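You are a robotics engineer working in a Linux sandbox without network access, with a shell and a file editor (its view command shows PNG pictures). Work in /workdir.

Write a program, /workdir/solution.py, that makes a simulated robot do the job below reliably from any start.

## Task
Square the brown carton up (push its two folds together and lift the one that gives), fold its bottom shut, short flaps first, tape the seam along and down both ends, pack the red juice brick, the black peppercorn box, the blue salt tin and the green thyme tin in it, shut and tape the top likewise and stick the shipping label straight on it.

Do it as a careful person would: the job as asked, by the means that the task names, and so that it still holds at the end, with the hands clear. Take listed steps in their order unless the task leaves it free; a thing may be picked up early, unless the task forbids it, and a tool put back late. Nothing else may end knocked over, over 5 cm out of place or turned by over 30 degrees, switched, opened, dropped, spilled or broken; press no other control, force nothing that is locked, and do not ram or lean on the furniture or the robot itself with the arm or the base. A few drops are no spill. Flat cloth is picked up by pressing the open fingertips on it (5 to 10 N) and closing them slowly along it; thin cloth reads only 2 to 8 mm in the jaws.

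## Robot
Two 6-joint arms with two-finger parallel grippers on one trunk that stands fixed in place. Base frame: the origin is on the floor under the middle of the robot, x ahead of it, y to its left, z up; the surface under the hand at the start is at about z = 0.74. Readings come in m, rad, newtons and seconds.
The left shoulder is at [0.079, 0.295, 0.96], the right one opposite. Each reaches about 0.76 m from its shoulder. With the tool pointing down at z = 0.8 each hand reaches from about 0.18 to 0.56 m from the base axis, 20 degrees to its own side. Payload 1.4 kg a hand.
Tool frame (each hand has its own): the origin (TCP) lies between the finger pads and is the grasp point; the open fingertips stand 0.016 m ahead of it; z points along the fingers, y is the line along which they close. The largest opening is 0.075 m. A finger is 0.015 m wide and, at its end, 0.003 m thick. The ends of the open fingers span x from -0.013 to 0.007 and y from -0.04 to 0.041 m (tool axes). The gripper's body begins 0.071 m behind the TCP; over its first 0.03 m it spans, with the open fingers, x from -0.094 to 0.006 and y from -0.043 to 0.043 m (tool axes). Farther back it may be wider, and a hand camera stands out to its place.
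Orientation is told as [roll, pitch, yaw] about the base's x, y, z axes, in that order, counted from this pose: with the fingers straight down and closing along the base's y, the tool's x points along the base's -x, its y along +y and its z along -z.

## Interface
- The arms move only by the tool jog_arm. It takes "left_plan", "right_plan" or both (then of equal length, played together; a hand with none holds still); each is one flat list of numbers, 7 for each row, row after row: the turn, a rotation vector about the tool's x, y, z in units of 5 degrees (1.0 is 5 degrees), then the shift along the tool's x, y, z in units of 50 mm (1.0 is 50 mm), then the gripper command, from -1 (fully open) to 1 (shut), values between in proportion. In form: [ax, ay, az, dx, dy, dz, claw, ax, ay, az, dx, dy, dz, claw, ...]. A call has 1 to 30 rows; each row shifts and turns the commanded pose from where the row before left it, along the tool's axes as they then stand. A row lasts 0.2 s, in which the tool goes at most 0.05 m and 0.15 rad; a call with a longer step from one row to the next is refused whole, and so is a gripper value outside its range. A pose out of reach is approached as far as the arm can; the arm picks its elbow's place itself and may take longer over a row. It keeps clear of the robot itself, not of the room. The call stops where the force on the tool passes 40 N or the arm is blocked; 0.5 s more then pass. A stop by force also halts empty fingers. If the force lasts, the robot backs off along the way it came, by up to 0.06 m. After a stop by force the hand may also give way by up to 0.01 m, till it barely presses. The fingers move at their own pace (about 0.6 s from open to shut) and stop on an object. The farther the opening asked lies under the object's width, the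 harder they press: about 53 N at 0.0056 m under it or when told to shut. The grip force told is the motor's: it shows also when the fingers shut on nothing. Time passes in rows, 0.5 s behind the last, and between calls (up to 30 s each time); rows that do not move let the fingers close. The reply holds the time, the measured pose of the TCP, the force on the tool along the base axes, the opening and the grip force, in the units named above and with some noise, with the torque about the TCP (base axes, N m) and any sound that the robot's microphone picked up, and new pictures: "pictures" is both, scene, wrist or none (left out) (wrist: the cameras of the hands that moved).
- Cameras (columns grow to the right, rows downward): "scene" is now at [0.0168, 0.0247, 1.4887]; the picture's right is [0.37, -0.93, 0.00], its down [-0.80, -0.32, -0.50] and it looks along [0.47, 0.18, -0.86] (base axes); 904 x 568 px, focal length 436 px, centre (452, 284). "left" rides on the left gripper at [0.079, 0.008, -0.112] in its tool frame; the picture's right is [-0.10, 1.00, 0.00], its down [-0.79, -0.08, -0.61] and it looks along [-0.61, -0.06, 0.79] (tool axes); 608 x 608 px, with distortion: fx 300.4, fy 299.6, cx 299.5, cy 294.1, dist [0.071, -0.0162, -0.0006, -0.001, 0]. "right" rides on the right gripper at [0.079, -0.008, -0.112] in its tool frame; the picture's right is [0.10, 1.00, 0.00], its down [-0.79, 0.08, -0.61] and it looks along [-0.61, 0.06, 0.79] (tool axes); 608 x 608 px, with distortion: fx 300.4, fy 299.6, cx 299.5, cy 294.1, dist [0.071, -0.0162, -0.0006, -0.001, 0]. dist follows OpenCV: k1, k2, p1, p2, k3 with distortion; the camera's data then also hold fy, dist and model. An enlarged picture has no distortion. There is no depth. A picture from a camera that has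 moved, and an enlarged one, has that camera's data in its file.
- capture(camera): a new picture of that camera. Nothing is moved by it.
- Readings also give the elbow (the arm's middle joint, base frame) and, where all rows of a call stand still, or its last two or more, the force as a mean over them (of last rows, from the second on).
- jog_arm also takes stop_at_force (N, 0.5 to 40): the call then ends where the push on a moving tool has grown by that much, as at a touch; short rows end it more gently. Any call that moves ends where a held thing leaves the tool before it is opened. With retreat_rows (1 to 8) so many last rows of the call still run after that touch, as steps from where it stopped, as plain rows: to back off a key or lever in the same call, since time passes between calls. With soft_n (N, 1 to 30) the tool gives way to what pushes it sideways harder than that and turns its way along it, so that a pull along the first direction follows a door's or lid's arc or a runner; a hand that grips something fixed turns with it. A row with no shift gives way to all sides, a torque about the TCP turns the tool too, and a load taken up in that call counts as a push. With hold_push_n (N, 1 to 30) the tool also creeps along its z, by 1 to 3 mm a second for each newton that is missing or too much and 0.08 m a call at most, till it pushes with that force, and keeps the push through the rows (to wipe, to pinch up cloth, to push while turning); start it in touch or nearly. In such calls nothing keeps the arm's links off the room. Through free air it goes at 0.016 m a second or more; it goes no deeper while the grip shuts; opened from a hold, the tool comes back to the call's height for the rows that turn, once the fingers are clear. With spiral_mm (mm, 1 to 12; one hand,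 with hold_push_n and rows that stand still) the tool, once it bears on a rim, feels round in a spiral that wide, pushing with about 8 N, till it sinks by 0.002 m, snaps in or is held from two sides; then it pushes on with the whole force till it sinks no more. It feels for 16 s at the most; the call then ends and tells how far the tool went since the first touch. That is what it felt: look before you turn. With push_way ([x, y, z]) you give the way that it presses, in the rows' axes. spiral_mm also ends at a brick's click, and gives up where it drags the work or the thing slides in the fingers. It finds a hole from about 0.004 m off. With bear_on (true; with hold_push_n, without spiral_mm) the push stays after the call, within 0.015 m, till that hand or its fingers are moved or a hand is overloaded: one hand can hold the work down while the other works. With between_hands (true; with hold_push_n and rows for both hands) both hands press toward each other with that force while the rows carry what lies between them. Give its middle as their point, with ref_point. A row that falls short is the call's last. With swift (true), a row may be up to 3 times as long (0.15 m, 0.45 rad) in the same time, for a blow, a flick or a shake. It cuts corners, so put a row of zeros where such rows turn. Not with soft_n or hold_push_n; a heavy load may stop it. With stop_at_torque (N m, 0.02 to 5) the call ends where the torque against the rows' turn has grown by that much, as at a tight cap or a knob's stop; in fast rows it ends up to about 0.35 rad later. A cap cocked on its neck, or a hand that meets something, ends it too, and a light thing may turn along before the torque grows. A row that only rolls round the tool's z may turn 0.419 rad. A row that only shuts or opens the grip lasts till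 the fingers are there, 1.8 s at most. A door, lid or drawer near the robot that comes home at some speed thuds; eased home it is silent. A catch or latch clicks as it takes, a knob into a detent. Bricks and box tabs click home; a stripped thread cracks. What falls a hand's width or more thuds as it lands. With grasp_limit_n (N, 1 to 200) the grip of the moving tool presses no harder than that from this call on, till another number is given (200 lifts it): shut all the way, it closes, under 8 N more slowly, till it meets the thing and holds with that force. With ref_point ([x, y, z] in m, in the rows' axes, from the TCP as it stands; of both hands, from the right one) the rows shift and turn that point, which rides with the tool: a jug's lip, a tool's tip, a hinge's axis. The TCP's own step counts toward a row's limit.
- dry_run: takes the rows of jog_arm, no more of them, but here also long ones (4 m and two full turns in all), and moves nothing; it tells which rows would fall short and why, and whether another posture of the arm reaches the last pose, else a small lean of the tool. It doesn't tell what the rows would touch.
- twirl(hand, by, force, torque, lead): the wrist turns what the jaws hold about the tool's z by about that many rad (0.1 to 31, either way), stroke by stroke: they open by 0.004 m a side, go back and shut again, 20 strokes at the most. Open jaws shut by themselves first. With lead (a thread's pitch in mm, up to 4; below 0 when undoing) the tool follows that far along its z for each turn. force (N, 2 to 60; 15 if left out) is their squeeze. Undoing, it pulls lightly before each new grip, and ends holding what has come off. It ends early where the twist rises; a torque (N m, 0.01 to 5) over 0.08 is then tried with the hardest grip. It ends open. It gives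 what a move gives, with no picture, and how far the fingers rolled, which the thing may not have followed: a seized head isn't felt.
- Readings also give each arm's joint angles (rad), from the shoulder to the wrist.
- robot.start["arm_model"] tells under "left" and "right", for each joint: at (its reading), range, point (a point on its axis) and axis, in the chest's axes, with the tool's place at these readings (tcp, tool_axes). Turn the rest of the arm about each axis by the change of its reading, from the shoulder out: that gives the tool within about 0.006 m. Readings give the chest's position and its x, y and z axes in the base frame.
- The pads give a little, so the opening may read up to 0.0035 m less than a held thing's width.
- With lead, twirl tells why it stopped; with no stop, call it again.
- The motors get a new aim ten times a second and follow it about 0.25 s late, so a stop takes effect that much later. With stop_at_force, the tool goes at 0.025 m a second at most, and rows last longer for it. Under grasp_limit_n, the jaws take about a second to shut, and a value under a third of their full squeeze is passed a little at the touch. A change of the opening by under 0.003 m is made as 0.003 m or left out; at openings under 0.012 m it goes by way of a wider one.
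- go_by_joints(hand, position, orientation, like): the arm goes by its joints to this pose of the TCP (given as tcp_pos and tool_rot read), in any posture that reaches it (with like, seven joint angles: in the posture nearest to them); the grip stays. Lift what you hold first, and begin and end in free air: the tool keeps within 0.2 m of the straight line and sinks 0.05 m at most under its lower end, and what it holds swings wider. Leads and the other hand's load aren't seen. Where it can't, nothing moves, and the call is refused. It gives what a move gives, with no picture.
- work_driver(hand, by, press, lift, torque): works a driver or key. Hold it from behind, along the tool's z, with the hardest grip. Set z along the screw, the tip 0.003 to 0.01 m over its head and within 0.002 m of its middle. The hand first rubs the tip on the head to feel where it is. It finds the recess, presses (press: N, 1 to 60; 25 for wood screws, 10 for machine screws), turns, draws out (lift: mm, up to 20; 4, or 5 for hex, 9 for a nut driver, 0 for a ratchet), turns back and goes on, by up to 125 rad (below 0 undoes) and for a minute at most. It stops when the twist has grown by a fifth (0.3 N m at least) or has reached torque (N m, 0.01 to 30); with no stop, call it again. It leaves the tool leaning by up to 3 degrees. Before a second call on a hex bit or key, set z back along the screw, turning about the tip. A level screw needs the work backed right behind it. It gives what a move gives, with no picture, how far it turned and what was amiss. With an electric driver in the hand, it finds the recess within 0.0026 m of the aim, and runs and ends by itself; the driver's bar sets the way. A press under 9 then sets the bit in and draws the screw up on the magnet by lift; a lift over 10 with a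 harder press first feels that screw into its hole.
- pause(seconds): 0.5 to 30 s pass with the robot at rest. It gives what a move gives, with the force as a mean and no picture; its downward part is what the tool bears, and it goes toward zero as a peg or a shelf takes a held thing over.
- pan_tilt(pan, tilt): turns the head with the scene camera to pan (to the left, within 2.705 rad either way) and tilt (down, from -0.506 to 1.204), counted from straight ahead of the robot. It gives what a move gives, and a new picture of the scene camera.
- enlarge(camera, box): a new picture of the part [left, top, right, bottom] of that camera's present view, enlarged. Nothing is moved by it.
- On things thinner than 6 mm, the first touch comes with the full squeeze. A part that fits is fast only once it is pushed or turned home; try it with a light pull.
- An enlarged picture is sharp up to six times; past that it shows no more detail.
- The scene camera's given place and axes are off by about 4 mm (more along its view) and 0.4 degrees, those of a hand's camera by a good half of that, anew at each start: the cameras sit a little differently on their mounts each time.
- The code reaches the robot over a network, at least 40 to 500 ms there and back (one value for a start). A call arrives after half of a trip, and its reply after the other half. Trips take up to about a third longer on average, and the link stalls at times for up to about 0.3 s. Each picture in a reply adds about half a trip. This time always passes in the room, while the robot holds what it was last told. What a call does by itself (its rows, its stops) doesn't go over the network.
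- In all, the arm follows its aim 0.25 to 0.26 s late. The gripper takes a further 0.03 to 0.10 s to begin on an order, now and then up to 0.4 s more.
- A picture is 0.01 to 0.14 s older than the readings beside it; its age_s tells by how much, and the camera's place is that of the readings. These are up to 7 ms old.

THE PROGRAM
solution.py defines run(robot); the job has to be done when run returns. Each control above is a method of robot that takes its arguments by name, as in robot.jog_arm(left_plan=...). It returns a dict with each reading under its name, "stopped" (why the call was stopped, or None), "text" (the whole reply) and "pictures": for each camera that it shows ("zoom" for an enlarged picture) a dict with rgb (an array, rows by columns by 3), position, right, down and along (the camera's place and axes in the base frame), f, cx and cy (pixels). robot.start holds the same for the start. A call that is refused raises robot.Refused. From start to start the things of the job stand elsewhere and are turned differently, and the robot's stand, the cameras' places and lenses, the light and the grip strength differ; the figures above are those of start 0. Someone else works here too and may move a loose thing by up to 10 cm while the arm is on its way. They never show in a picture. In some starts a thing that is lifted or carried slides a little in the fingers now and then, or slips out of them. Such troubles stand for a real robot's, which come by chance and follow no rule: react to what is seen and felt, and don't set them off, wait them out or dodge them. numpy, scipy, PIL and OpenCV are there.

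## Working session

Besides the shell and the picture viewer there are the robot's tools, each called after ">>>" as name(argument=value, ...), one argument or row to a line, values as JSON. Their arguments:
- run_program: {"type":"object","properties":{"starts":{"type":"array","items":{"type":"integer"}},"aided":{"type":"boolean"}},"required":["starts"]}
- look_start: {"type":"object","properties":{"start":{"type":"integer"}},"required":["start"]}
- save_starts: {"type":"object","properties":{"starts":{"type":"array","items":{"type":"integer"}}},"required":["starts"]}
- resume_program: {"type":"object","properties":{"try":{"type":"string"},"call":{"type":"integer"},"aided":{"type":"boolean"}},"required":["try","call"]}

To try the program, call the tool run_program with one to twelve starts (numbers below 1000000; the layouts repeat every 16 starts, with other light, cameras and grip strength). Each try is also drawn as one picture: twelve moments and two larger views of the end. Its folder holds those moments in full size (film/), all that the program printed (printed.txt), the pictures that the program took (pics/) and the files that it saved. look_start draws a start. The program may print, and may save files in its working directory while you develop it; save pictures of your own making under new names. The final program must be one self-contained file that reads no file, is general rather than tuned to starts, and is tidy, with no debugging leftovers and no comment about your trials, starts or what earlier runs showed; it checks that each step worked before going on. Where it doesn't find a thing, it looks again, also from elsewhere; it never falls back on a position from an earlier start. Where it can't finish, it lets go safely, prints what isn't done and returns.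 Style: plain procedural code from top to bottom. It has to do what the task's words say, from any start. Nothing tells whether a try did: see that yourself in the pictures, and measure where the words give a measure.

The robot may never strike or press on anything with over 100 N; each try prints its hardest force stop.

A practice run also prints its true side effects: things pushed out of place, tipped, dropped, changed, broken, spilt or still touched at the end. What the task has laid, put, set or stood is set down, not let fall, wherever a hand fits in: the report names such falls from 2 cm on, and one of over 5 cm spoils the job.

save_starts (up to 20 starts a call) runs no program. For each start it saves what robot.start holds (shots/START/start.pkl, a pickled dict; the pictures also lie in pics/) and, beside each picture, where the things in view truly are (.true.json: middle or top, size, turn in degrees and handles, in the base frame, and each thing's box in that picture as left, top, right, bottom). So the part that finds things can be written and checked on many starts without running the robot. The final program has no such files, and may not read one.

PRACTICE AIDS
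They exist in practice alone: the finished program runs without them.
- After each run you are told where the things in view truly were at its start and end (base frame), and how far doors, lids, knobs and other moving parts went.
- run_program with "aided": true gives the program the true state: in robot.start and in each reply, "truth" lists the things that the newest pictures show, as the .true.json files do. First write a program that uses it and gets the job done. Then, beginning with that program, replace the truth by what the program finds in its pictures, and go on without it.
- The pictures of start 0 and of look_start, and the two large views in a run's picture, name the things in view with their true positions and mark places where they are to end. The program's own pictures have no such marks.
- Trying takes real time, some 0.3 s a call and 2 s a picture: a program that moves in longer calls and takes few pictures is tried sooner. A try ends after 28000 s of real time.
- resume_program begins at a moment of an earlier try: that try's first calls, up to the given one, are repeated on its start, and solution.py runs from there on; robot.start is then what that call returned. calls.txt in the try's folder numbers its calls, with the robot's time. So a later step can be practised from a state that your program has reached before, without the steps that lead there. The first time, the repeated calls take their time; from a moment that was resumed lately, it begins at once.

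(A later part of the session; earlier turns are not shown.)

```bash
cd /workdir && cat src/f_fold.py src/g_tape.py
```

```text
# ---- carrying the carton by a flap
def upper_end(K): return int(K[2, 2] > 0)
def carton_path(K, goal):
    """The carton's frames on its way between two places, lifted only if it is to be tipped, and a rating of the room that it has."""
    shape = S['skew'], S['flaps']
    tipped = norm(K[2, :3] - goal[2, :3]) > 0.5; swung = [shifted(goal, sway * goal[:3, 1]) for sway in (-0.04, 0.04) if tipped and abs(goal[2, 2]) > 0.7]
    path = [K] + [shifted(resting(between(K, goal, t), *shape), (0.02 if tipped else 0.002) * Z) for t in np.linspace(0, 1, 7)] + [goal]
    return path, min([clearance(panels(T, *shape)) for T in path[2::2] + swung] + [inside(at(goal, CORNERS * V(0.065, 0.04, 0.03)))]) / 0.02
def landing(goal):
    """This frame for the carton, or one beside it that is wholly on the table if the carton is tipped on its way there."""
    tipped = norm(S['K'][2, :3] - goal[2, :3]) > 0.5
    return shifted(goal, tipped * max(0.005 - inside(at(goal, CORNERS * V(LENGTH, WIDTH, HEIGHT) / 2)), 0) * S['at']['table'][:3, 0])
def carry_ways(goal, end):
    """The best pinch of each hand on each flap of one end, for the carton's way to this frame."""
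    K = S['K']; skew, flaps = S['skew'], S['flaps']; goal = landing(goal); boards = panels(np.eye(4), skew, flaps); path, room = carton_path(K, goal)
    frames = np.array([K] + path + [goal]); moving = stages([(T, skew, flaps) for T in frames])
    for k in range(4 + 4 * end, 8 + 4 * end):
        F, half = boards[k]
        def way(*how):
            T = pinch(half[0], *how); back = shifted(T, -0.05 * T[:3, 2])
            return F @ np.array([back] + [T] * len(path) + [back])
        options = ways(way, (1, -1), (45, 60, 30, 75, 15, 90, 0, 105, -15), (0, 0.025, 0.05), (1, -1))
        for hand in HANDS:
            poses, rating = pick(hand, frames, options, 0.012, width=0.03, skip=['arm'], carton=moving[:k] + moving[k + 1:])
            yield poses, min(room, rating) - 0.1 * (flaps[end, k % 4] > -20 * D) - 0.3 * (flaps[end, k % 4] > 15 * D) - 5 * (flaps[end, k % 4] > 56 * D) - 0.4 * S['missed'].count(k), hand, k
def move_carton(goal, end):
    """Pinch a flap of one end, and carry the carton to this frame."""
    (near, grip, *way, down, off), _, hand, flap = best(max(carry_ways(goal, end), key=lambda w: w[1]))[0]
    P('  move', hand, np.round(goal[:3, 3], 3), round(heading(goal[:3, 0]) / D), round(_, 2))  # dev
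    S['missed'].append(flap); pinch_flap(hand, near, grip); S['missed'] = []; go(hand, *way); feel_flap(hand); go(hand, down, speed=0.05); servo(hand, down, limit=5); jaws(hand, 0.03)
    loc(np.eye(4), 'down')  # dev
    set_carton(landing(goal), S['skew'], S['flaps']); go(hand, off, speed=0.06)
def bring(goal, slack=1):
    """Bring the standing carton into this frame, unless it is there within so many times the usual."""
    def there(k=1): return S['K'][2, 2] * goal[2, 2] > 0.7 and norm((S['K'] - goal)[:3, 3]) < 0.02 * k and norm((S['K'] - goal)[:3, 0]) < 7 * D * k
    if not there(slack): persist(lambda: move_carton(goal, upper_end(goal)), lambda: measure(4, 6) and there(), 4)
def work(step, done, strict=False):
    """Do a step on the standing carton, which is first brought back to its spot if it has drifted far, or if a try has failed."""
    tries = iter(((2, 0), (0.6, -0.7), (1, -0.7), (1, -0.7)))
    def placed_step():
        slack, least = next(tries)
        if S['flaps'][upper_end(S['K'])].min() < 56 * D: attempt(bring, S['spot'], slack)
        S['least'] = least; step()
    persist(placed_step, done, 4, strict)
def standing(x, y, turn, end):
    """The frame of the carton standing with this end up."""
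    return resting(frame(rz(turn) @ rx(np.pi * (1 - end)), V(x, y, 1)), S['skew'], S['flaps'])
# ---- folding the flaps of the upper end
def hinge(K, i, way=1):
    """The frame at the middle of an upper flap's hinge: z up, and x inward, or outward for the other way."""
    T, half = panels(K, S['skew'])[i]
    return frame(rz(heading(-way * T[:3, 2])), T[:3, 3] + half[1] * Z)
def on_flap(angle, pitch, roll, camera, side, r, width):
    """The pose, in a hinge's frame, in which the outer finger's pad bears on the flap at this angle; the fingers lean inward by pitch, along the hinge by roll."""
    R = ry(-pitch * D) @ rx(roll * D) @ aim_axes(0, 0, camera * D)
    return frame(R, r * V(np.sin(angle), 0, np.cos(angle)) + BOARD / 2 * V(-np.cos(angle), 0, np.sin(angle)) + side * Y + np.sign(R[0, 1]) * R[:, 1] * width / 2)
def sweep(hand, K, i, states, width, r, pitches, rolls, sides, other=None, away=V(-0.04, 0, 0.07), sense=1, room=0.008):
    """The best way for this hand's outer pad to follow an upper flap through these states of the flaps, and its rating."""
    angles = np.array([sense * f[upper_end(K), i] for f in states]); angles[0] -= 9 * D
    def way(pitch, roll, side, camera):
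        T = [on_flap(a, p, roll, camera, side, r, width) for a, p in zip(angles, np.interp(angles, angles[[0, -1]], pitch))]
        return [shifted(T[0], V(-0.03, 0, 0.015))] + T + [shifted(T[-1], away)]
    moving = stages([(K, S['skew'], f) for f in [states[0], *states, states[-1]]])
    return pick(hand, hinge(K, i, sense), ways(way, pitches, rolls, sides, (90, -90)), room, width=width, touch=['carton'], tips=12, skip=['arm'] * (other is None), carton=moving,
                other=None if other is None else ik(OTHER[hand], other)[0])
def sides(K, flaps): return sorted(flaps, key=lambda i: -hinge(K, i)[1, 3])
def states(flaps, end, which, *rows): return [turned(flaps, end, dict(zip(which, np.array(row) * D))) for row in rows]
def follow(K, jobs, steps, hold=None, sense=1):
    """Let each hand lead its flap through these states, harder while it lags; a job is the flap, the way, the jaws' opening and the force."""
    end = upper_end(K)
    for k, f in enumerate(steps):
        inward = {hand: hinge(K, i, sense)[:3, :3] @ V(np.cos(f[end, i]), 0, -sense * np.sin(f[end, i])) for hand, (i, *_) in jobs.items()}; more = dict.fromkeys(jobs, 0)
        for _ in range(4):
            aims = {}
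            for hand, (i, W, width, force) in jobs.items():
                F = inward[hand] * (min(force, 1 + 2 * k) + more[hand]); aims[hand] = bear(hand, W[k + 1], F, -np.sign(W[k + 1][:3, 1] @ inward[hand]) * Y * width / 2)
                if hold is not None: aims[OTHER[hand]] = bear(OTHER[hand], hold, -F * V(1, 1, 0) - 7 * Z)
            play(aims, 0.07)
            loc(K, 'fold')  # dev
            lags = {hand: dot(W[k + 1][:3, 3] - tip(hand), inward[hand]) for hand, (_, W, *_) in jobs.items()}
            if max(lags.values()) < 0.012: break
            more = {hand: more[hand] + 3 * (lags[hand] > 0.012) for hand in jobs}
        if max(lags.values()) > 0.02: raise Failed('a flap is stuck')
def long_flaps(end, degrees): return some_flaps(end, (0, 2), degrees)
def ends(K): return sorted((1, 3), key=lambda i: hinge(K, i)[0, 3])
ROLLS = (0, 15, -15, 30, -30, 45, -45)
# How a pinched short flap goes on under the outer finger from half shut: its angle, the fingers' pitch and their opening.
PRESSES = [[(angle, -54 + (last + 54) * part, width) for angle, part, width in ((64, 0.33, 0.018), (76, 0.67, 0.028), (88, 1, 0.035))] for last in (0, -15, -30)]
def crease_way(hand, K, flaps, i, other=None):
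    """The best way for this hand to pinch an upper flap and turn it halfway in, and then to press a short flap down or to leave a long one."""
    end = upper_end(K); short = i % 2; first = [(a, -a, 0) for a in np.linspace(min(flaps[end, i] / D, 45), 54 if short else 58, 5 + 3 * (flaps[end, i] < -20 * D))]
    endings = PRESSES if short else [[(last, -last, 0)] for last in (74, 70, 66, 62)]
    def clear_of(T): return shifted(T, 0.042 * unit(unit(T[:3, 3] * V(1, 0, 1)) - T[:3, 2] / 2))
    def way(roll, side, camera, k):
        T = [on_flap(angle * D, pitch, roll, camera, side, 0.056, width) for angle, pitch, width in first + endings[k]]
        return [clear_of(T[0])] + T + [shifted(T[-1], V(-0.02, 0, 0.075)) if short else clear_of(T[-1])]
    moving = stages([(K, S['skew'], turned(flaps, end, {i: angle * D})) for angle, *_ in [first[0], *first, *endings[0], [42 if short else 66]]])
    rolls, sides = (ROLLS + (60, -60), (0, 0.02, -0.02, 0.04, -0.04)) if short else ((70, -70, 65, -65, 60, -60, 50, -50, 40, -40), (0.088, -0.088, 0.078, -0.078))
    poses, prices, which = ways(way, rolls, sides, (90, -90), range(len(endings))); options = poses, prices + (not short) * 0.0012 * (np.arange(len(poses)) % 4), which
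    return pick(hand, hinge(K, i), options, 0.012, width=0.035 if short else 0.01, touch=['carton'], tips=12, skip=['arm'] * (other is None), other=other, carton=moving)
def pinch_flap(hand, near, grip, width=0.04): travel(hand, near, width); go(hand, grip, speed=0.06); servo(hand, grip, limit=4); grab_flap(hand)
def turn_flap(hand, i, way, lever):
    """Turn a pinched upper flap along this way, pressing the carton on the table so far inward of the hinge."""
    for T in way:
        point = at(inv(T), at(hinge(S['K'], i), lever, 0, 0)); force = min(7, 0.16 / np.abs(give(hand, ik(hand, T)[0], Z, point)).max())
        if attempt(push, hand, T, -force * Z, point=point): push(hand, T, -0.6 * force * Z, point=point)
        feel_flap(hand)
        loc(S['K'], 'turn')  # dev
def press_down(hand, T, forces, **kw):
    """Press the fingertips down to this pose, harder while they stay above it."""
    for force in forces:
        push(hand, T, -force * Z, **kw)
        loc(S['K'], 'press')  # dev
        if tip(hand)[2] - T[2, 3] < 0.007: return
def set_flaps(angles): set_carton(S['K'], S['skew'], turned(S['flaps'], upper_end(S['K']), {i: a * D for i, a in angles.items()}))
def crease(i):
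    """Fold a short upper flap in with one hand, and let it spring back to about half shut."""
    way, _, hand = best(max([(*crease_way(hand, S['K'], S['flaps'], i), hand) for hand in HANDS], key=lambda w: w[1]))[0]
    pinch_flap(hand, *way[:2]); turn_flap(hand, i, way[2:-4], 0.04)
    for T, (_, _, width) in zip(way[-4:-1], PRESSES[0]): press_down(hand, T, (5, 8, 11), widths={hand: width})
    play({hand: bear(hand, way[-2:-5:-1])}, 0.08); go(hand, way[-1]); set_flaps({i: 45})
def pressing_way(K, i, r, steps, L):
    """The right hand's way over a long flap, onto it at r from its hinge, down with it and off it, through five states of the flaps and clear of these poses of the left hand."""
    angle = steps[0][upper_end(K), i]; on, flat = r * V(np.sin(angle), 0, np.cos(angle)) + 0.002 * Z, V(r, 0, 0.002)
    def way(side, lean, toward, camera): return [tool(lean, toward, camera, p + side * Y) for p in (on + 0.035 * Z, on, flat, flat, V(r - 0.02, 0, 0.07))]
    options = ways(way, (0, 0.025, -0.025, 0.05, -0.05), (8, 18, 28), range(0, 360, 45), (0, 90, -90, 180)); options[1].reshape(5, 3, 8, 4)[:, 2, :, 3] += 0.005
    return pick('right', hinge(K, i), options, 0.012, width=0, touch=['carton'], other=ik('left', L)[0], carton=stages([(K, S['skew'], f) for f in steps]))
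def long_flap_ways(K, flaps, i, other=None):
    """The left hand's way to turn a long flap halfway in, and the right hand's ways to press it flat and, before that, to hold the opposite one down if it is folded."""
    end = upper_end(K); k = (i + 2) % 4; now, opposite = flaps[end, [i, k]] / D
    L, rating = crease_way('left', K, turned(flaps, end, {k: 80 * D} if opposite > 20 else {}), i, other); yield L, rating
    last = np.arccos(unit(at(inv(hinge(K, i)), L[-2][:3, 3]) * V(1, 0, 1))[2]) / D
    yield pressing_way(K, i, 0.056, states(flaps, end, [i], [last], [last], [90], [90], [44]), L[-2:])
    if opposite > 20: yield pressing_way(K, k, 0.046, states(flaps, end, (i, k), (now, opposite), (now, opposite), (now, 90), (last, 90), (last, 60)), L[1:-1:2])
def press_on(R, force):
    travel('right', R[0], 0); servo('right', between(R[0], R[1], 0.6)); push('right', R[1], -force * Z)
def press_off(R): play({'right': bear('right', R[[1, -1]], np.outer((-2, 0), Z))}, 0.06)
def fold_long_flap(i, L, R, opposite=None, leave=None):
    """Turn a long flap halfway in with the left hand; let the right hand leave the flaps that it holds, and press this one flat."""
    lever = 0.02 if S['flaps'][upper_end(S['K']), i] < -20 * D else 0.05; pinch_flap('left', *L[:2])
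    if opposite is not None: press_on(opposite, 1); push('right', between(*opposite[1:3], 0.6), -5 * Z); press_down('right', opposite[2], (9, 12))
    turn_flap('left', i, L[2:-2], lever); set_flaps({i: 58})
    if leave is not None: go('right', leave)
    turn_flap('left', i, L[-2:-1], lever); set_flaps({i: 66})
    if opposite is not None: press_off(opposite)
    press_on(R, 6)
    loc(S['K'], 'both')  # dev
    push('left', L[-2], 0 * Z); jaws('left', 0.014); go('left', L[-1]); press_down('right', R[2], (13, 17, 21)); press_off(R); set_flaps({i: 44, 1: 87, 3: 87})
def locking_ways(K, flaps):
    """The right hand's way down with the far short flap, the left hand's with the near one, and the ways with the left long flap."""
    end = upper_end(K); near, far = ends(K); long = sides(K, (0, 2))[0]; a, b = flaps[end, [near, far]] / D
    steps = states(flaps, end, (near, far), (a, b), (65, b + 3), (80, b + 10), (92, 68), (92, 82), (92, 92))
    way = np.sign(hinge(K, far)[:3, 1] @ hinge(K, long)[:3, 0]); later = states(steps[-1], end, [long], [20], [40], [60])
    R, rating = sweep('right', K, far, steps + later, 0.075, 0.067, [(p, 0) for p in (0, -15)], -way * V(20, 25, 15), way * V(0.034, 0.028), away=0.1 * Z, room=0.004); yield R, rating, steps
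    yield sweep('left', K, near, steps, 0.03, 0.05, [(p, p) for p in (45, 55, 35)], ROLLS, way * V(0.012, 0.022), R[4:7])
    yield from long_flap_ways(K, steps[-1], long, ik('right', R[-2:])[0])
def lock_short_flaps():
    """Hold both short flaps down with the right hand's open fingers, and fold the left long flap over them."""
    K = S['K']; near, far = ends(K); (R, _, steps), (L, _), (turn, _), (press, _) = best(*locking_ways(K, S['flaps']))
    travel('right', R[0], 0.075); travel('left', L[0], 0.03); servo('right', R[1])
    follow(K, {'left': (near, L, 0.03, 5), 'right': (far, R, 0.075, 3)}, steps)
    push('right', R[-2], -4 * Z); go('left', L[-1]); set_carton(K, S['skew'], steps[-1])
    loc(K, 'held')  # dev
    fold_long_flap(sides(K, (0, 2))[0], turn, press, leave=R[-1])
def folded(i, least=30):
    end = upper_end(S['K'])
    return measure(3, some_flaps(end, [i], 12)) and S['flaps'][end, i] > least * D
def shut_long_flaps():
    """Fold each long flap that still stands too steep to be caught for taping."""
    for i in sides(S['K'], (0, 2)):
        if S['flaps'][upper_end(S['K']), i] < 36 * D: work(lambda: fold_long_flap(i, *[way for way, _ in best(*long_flap_ways(S['K'], S['flaps'], i))]), lambda: folded(i, 36))
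def shut_end():
    """Fold the upper end shut, short flaps first."""
    end = upper_end(S['K']); left = sides(S['K'], (0, 2))[0]
    for i in ends(S['K']): work(lambda: crease(i), lambda: folded(i))
    mark('creased%d' % end)  # dev
    work(lock_short_flaps, lambda: folded(left) and S['flaps'][end, [1, 3]].min() > 75 * D)
    mark('locked%d' % end)  # dev
    shut_long_flaps()
# ---- turning the carton over
def clasp(side, way, along):
    """A pose in the carton's frame with the open fingertips on a long wall; the fingers slant a little toward a heading in that wall."""
    z = V(np.cos(way * D), 0, np.sin(way * D)) * np.sin(14 * D) - side * np.cos(14 * D) * Y
    return frame(axes(z, side * Y), V(along, side * (WIDTH / 2 + BOARD + 0.001), 0.01))
def tipping_ways(K, spot):
    """The carton's way from this frame to this place, and on over its far end; and each hand's best clasp for that, of which the left one need not turn along."""
    ahead = np.sign(K[0, 0]); square = frame(rz(heading(spot[:3, 0]) - heading(ahead * K[:3, 0])) @ K[:3, :3], V(*spot[:2, 3], K[2, 3]))
    path, room = carton_path(square, resting(square @ frame(ry(-ahead * 90 * D), 0 * Z), S['skew'], S['flaps'])); yield path[-1], room
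    for hand, side in zip(HANDS, np.sign(K[1, 1]) * V(1, -1)):
        def way(toward, turns, off):
            T = clasp(side, toward, -0.03 * ahead); W = [frame((G if turns else square)[:3, :3] @ T[:3, :3], at(G, T[:3, 3])) for G in path]
            return [frame(W[0][:3, :3], at(K, T[:3, 3] + side * back * Y)) for back in (off, 0)] + W + [shifted(W[-1], side * off * square[:3, 1])]
        rated = [pick(hand, np.eye(4), ways(way, range(0, 360, 10), [turns], [off]), 0.012, width=0.04, skip=['arm', 'carton']) for turns, off in ((True, 0.03), (False, 0.02))[:1 + (hand == 'left')]]
        yield rated[0] if rated[0][1] > rated[-1][1] - 0.8 else (rated[-1][0], rated[-1][1] - 0.8)
def shove_carton(K, spot):
    """Push the carton along the table, to where both hands can get at its long walls."""
    choices = [(axis, far, 2 * axis, hand) for far in (0.03, 0.05, 0.07, 0.09) for axis in (*K[:3, :2].T, *-K[:3, :2].T) for hand in HANDS]
    def rate(how):
        G = shifted(K, how[0] * how[1]); yield clearance(panels(G, S['skew'], S['flaps'])) / 0.02
        yield from (rating + 0.8 for _, rating in tipping_ways(G, spot))
        yield shoving_way('carton', *how)[1] + 0.5
    how = make_room(rate, choices, [3 * how[1] for how in choices], K)[0]; S['least'] = -1.1; shove('carton', *how); measure(1, 6)
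def tip_over():
    """Take the carton between both hands by its long walls, and lay it on its far end."""
    places = list(itertools.product(np.arange(0.34, 0.52, 0.03), (0, 0.02, -0.02), V(0, 3, -3, 6, -6) * D))
    def rate(T): return (rating for _, rating in tipping_ways(S['K'], T))
    for shoves in range(3):
        spot, rating = make_room(rate, [place(*p) for p in places], [norm(V(x - 0.43, y)) + abs(t) / 2 for x, y, t in places])
        if rating > -0.5 or shoves == 2: break
        shove_carton(S['K'], place(0.37, 0, 0))
    (goal, _), (L, _), (R, _) = best(*tipping_ways(S['K'], spot))
    P('  tip', np.round(spot[:2, 3], 3), rating)  # dev
    def hold(k, force, speed=0.08):
        F = force * unit((L[k] - R[k])[:3, 3]); play({'left': bear('left', L[k], -F), 'right': bear('right', R[k], F)}, speed)
        loc(np.eye(4), k)  # dev
    travel('left', L[0], 0 if np.allclose(L[0][:3, :3], L[-1][:3, :3]) else 0.04); travel('right', R[0], 0.04)
    for hand, W in zip(HANDS, (L, R)): servo(hand, between(W[0], W[1], 0.5))
    hold(1, 5, 0.03); hold(2, 6, 0.04); hold(2, 9)
    if abs(norm(tip('left') - tip('right')) - WIDTH - 2 * BOARD) > 0.015: raise Failed('the carton is not between the hands')
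    for k in range(3, len(L) - 1): hold(k, 9)
    hold(-2, 0, 0.03); play({'left': bear('left', L[-1]), 'right': bear('right', R[-1])}, 0.06)
    set_carton(goal, S['skew'], S['flaps'])
# ---- taping
END = LENGTH / 2 + BOARD
def seam(K):
    """The frame on the middle of the upper seam: x along it toward the robot, z up."""
    return frame(rz(heading(-np.sign(K[0, 0]) * K[:3, 0])), K[:3, 3] + (HEIGHT / 2 + BOARD) * Z)
def gun_pose(p, tilt):
    """The hand's pose in the seam's frame, with the gun's roller at this place and its handle tilted forward."""
    R = ry(tilt * D) @ np.column_stack([-Z, -X, Y])
    return frame(R, p - R @ ROLLER) @ (S['grip'] if S['held']['right'] is not None else GRIPS[0])
def roller(H): return at(inv(H) @ pose('right') @ inv(S['grip']), ROLLER)
def press_roller(H, p, tilt, force, hold):
    """Bring the roller to this place with this force, while the left hand holds the carton against it; gives the force still wanting."""
    F = H[:3, :3] @ force; point = at(inv(S['grip']), ROLLER); aims = {'right': bear('right', H @ gun_pose(p, tilt), F, point)}
    if hold is not None: aims['left'] = bear('left', hold, -0.8 * F * V(1, 1, 0) - 16 * Z)
    r = play(aims, 0.05)
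    P('  roller', np.round(roller(H), 3), np.round(p, 3), round(tilt), np.round(force, 1), np.round(H[:3, :3].T @ felt('right', point), 1), 'L', np.round(at(inv(H), tip('left')), 3), re.findall('heard.*', r['text'])); show()  # dev
def wanting(H, error):
    """The force that moves the roller by this much."""
    J = H[:3, :3].T @ jacobian('right', joints('right'), at(inv(S['grip']), ROLLER))[:3]
    return np.linalg.solve(J / STIFF @ J.T, error)
def roll(H, press, step, goal, tilt, hold):
    """Roll along a face of the carton in steps with this force on it, keeping to the seam's line, till the roller has come as far as goal."""
    start = roller(H); way, into = unit(step), unit(press); force = press + V(0.7, 0, 2) * way; free = 1 - np.abs(into); lefts = [1, 1, 1]; most = V(3, 2 if hold is None else 4, 5)
    for _ in range(30):
        left = goal - dot(roller(H), way); lefts.append(left)
        if left < (0.003 if left < lefts[-4] - 0.002 else 0.015) or 'snap' in S['heard']: return
        p = roller(H) * V(1, 0, 1) + way * min(left, norm(step)); press_roller(H, p, tilt(p), force, hold)
        if dot(roller(H) - start, into) > 0.02: raise Failed('the roller has run off the carton')
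        force = press + free * np.clip(force + 0.6 * wanting(H, free * (p - roller(H))), -most, most)
    raise Failed('the roller is stuck')
def hover(H, p, tilt, hold, near):
    """Bring the roller to this place through the air."""
    force = 0 * Z
    for _ in range(5):
        press_roller(H, p, tilt, force, hold)
        if (np.abs(p - roller(H)) < near).all(): return force
        force = force + 0.8 * wanting(H, p - roller(H))
    return force
def taping_ways(K, flaps):
    """The right hand's way with the gun, and the left hand's holds on the near end and on the far end of the seam."""
    H = seam(K); carton = panels(K, S['skew'], turned(flaps, upper_end(K), dict.fromkeys(range(4), 90 * D))); held = S['held']['right']; r = END + 0.012
    way = [gun_pose(V(x, 0, z), tilt) for x, z, tilt in ((-r - 0.035, -0.047, 3), (-r, 0.022, 3), (0.06 - r, 0.012, 3), (0, 0.012, 20), (r, 0.012, 52), (r, -0.055, 52), (r, -0.055, 25), (r + 0.03, 0.045, 25))]
    if held is None: carry('right', inv(GRIPS[0]), GUN_BALLS)
    rated = [pick('right', H, ways(lambda: way), 0.012, width=0.022, skip=['carton', 'arm'])]; Q = ik('right', H @ np.array(way))[0]
    for other, rise, places, sides, towards in ((Q[:3], 0.07, (0.07, 0.08, 0.06), [0], [180]), (Q[4:7], 0.035, (-0.04, -0.07, -0.01, 0.02), (0, -0.018, -0.036), range(60, 241, 30))):
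        options = ways(lambda x, y, lean, toward, camera: [tool(lean, toward, camera, x, y, z) for z in (rise, 0)], places, sides, (20, 12), towards, (180, 0))
        rated.append(pick('left', H, options, 0.015, width=0.06, touch=['carton'], other=other, carton=carton))
    S['held']['right'] = held
    return rated
def hold_long_flaps(H, hold):
    """Catch both long flaps with the left hand's open fingers, and press them shut."""
    K = S['K']; end = upper_end(K); first = np.clip(S['flaps'][end, [0, 2]].min(), 35 * D, 70 * D)
    on_both = lambda angle, width, more=0: shifted(hold, ((WIDTH - width) / 2 / np.tan(angle) + more) * Z)
    travel('left', on_both(first, 0.075, 0.035), 0.075); servo('left', on_both(first, 0.075, 0.022))
    for a, width, force in ((first, 0.075, 2), ((first + 70 * D) / 2, 0.064, 6), (72 * D, 0.05, 10), (90 * D, 0.044, 16)):
        push('left', on_both(a, width), -force * Z, widths={'left': width})
        loc(H, round(a / D))  # dev
    if at(inv(H), tip('left'))[2] > 0.008: raise Failed('the long flaps do not shut')
    set_carton(K, S['skew'], turned(S['flaps'], end, dict.fromkeys(range(4), 90 * D)))
def lift_off(hand, T, away=0.05 * Z): push(hand, T, 0 * Z, 0.1); go(hand, shifted(T, away))
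def track():
    """The seam's frame from a new close-up, as the carton shifts under the hands."""
    pic = carton_picture(S['K'], 0.2); K, share = refine([pic], 'brown', solids(panels(np.eye(4), S['skew'], S['flaps'])), S['K'], 0.012, 0.3)
    P('  track', round(share, 2), np.round(at(inv(seam(S['K'])), seam(K)[:3, 3]), 3), round(wrap(heading(K[:3, 0]) - heading(S['K'][:3, 0])) / D, 1))  # dev
    if share > 0.5: set_carton(K, S['skew'], S['flaps'])
    report('tracked', pic)  # dev
    return seam(S['K'])
def land(H, p, tilt, press, hold, aside=0):
    """Bring the roller from this place onto a wall; it drifts sideways as the force grows, so the aim is put right till it is on the seam's line."""
    for _ in range(3):
        hover(H, p + aside * Y, tilt, hold, V(0.008, 0.004, 0.004)); press_roller(H, p + aside * Y + 0.005 * unit(press), tilt, press, hold)
        if abs(roller(H)[1]) < 0.005: return
        aside = np.clip(aside - roller(H)[1], -0.018, 0.018)
def tape():
    """Roll the gun up the far wall, along the seam and down the near wall, and cut the tape."""
    _, ((_, hold), _), _ = best(*taping_ways(S['K'], S['flaps'])); hold_long_flaps(seam(S['K']), hold); H = track(); p = V(-END - 0.02, 0, -0.045); upright = lambda p: 3
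    travel('right', H @ gun_pose(p - 0.027 * X, 3), speed=0.15); land(H, p, 3, 6 * X, hold); S['heard'] = ''
    roll(H, 6 * X, 0.008 * Z, -0.014, upright, hold); far = roller(H)[0]; near = far + 2 * END + 0.022; started = 'rip' in S['heard']
    press_roller(H, roller(H), 3, 0.5 * X + 1.5 * Z, hold); hover(H, V(far, 0, 0.022), 3, hold, V(0.02, 0.02, 0.005))
    force = hover(H, V(far + 0.022, 0, 0.02), 3, hold, V(0.005, 0.006, 0.01)); press_roller(H, V(far + 0.022, 0, 0.011), 3, force * X - 6 * Z, hold)
    if not started: raise Failed('the tape does not take')
    if roller(H)[2] < -0.003: raise Failed('the roller has missed the top')
    roll(H, -6 * Z, 0.014 * X, far + 0.06, upright, hold); press_roller(H, roller(H), 3, -8 * Z, None); lift_off('left', hold, H[:3, :3] @ V(0.02, 0, 0.06)); park('left')
    for goal in (0.03, near - 0.028): H = track(); roll(H, -6 * Z, 0.014 * X, goal, lambda p: np.interp(p[0], (-0.04, END - 0.02), (3, 52)), None)
    if 'snap' in S['heard']: raise Failed('the tape has torn')
    top = roller(H)[2]; (above, hold), _ = taping_ways(S['K'], S['flaps'])[2]; travel('left', above, 0.05); go('left', hold); push('left', hold, -16 * Z)
    hover(H, V(near, 0, top), 52, hold, V(0.004, 0.01, 0.01)); H = track(); rips = S['heard'].count('rip')
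    land(H, V(near, 0, top - 0.026), 52, -6 * X, hold, -0.006); roll(H, -6 * X, -0.009 * Z, 0.054 - top, lambda p: 52, hold)
    if S['heard'].count('rip') < rips + 3 and 'snap' not in S['heard']: H = track(); land(H, V(near, 0, top - 0.05), 52, -7.5 * X, hold, -0.006)
    P(S['heard'])  # dev
    p = roller(H)
    for tilt in (52, 44, 36, 29, 22):
        if tilt < 52: press_roller(H, p, tilt, -4 * X, hold)
        if 'snap' in S['heard']: break
    S['whole'] = True; press_roller(H, p + 0.03 * X, tilt, 0 * X, hold); lift_off('left', hold, (above - hold)[:3, 3]); attempt(park, 'left'); go('right', H @ gun_pose(p + V(0.03, 0, 0.1), tilt))
def tape_shows(depths=(0.022, 0.032)):
    """Whether tape shows all along the upper seam, and so far down the near wall."""
    H = seam(S['K']); pic = close_up(H[:3, 3], 0.16); line = [(x, 0) for x in np.linspace(-0.09, 0.09, 7)] + [(END, -z) for z in depths]
    across = sample(cv2.GaussianBlur(tone(pic, 'tape'), (0, 0), 2), pixel(pic, at(H, np.array([[(x, y, z) for y in (-0.008, 0.008, -0.042, 0.042)] for x, z in line]))))
    P('  tape shows', np.round((across[:, :2].mean(1) - across[:, 2:].mean(1)) * 100).astype(int))  # dev
    return (across[:, :2].mean(1) - across[:, 2:].mean(1)).min() > 0.02
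def tape_seam():
    """Take the gun from its place, tape the upper seam, and put the gun back."""
    end = upper_end(S['K']); S['whole'] = False
    def run_tape():
        shut_long_flaps(); best(*taping_ways(S['K'], S['flaps'])); locate('gun')
        if gun_reach(GRIPS[0], S['at']['gun']) < 0.6: move_gun(gun_spot(lambda: [clearance(S['things']['carton']) / 0.1], -2))
        take_gun(GRIPS[0]); tape(); park('left'); put_back('right')
    work(run_tape, lambda: measure(1, long_flaps(end, 8)) and S['whole'] and tape_shows())
    S['taped'][end] = True; set_carton(S['K'], S['skew'], turned(S['flaps'], end, dict.fromkeys(range(4), 90 * D)))
```

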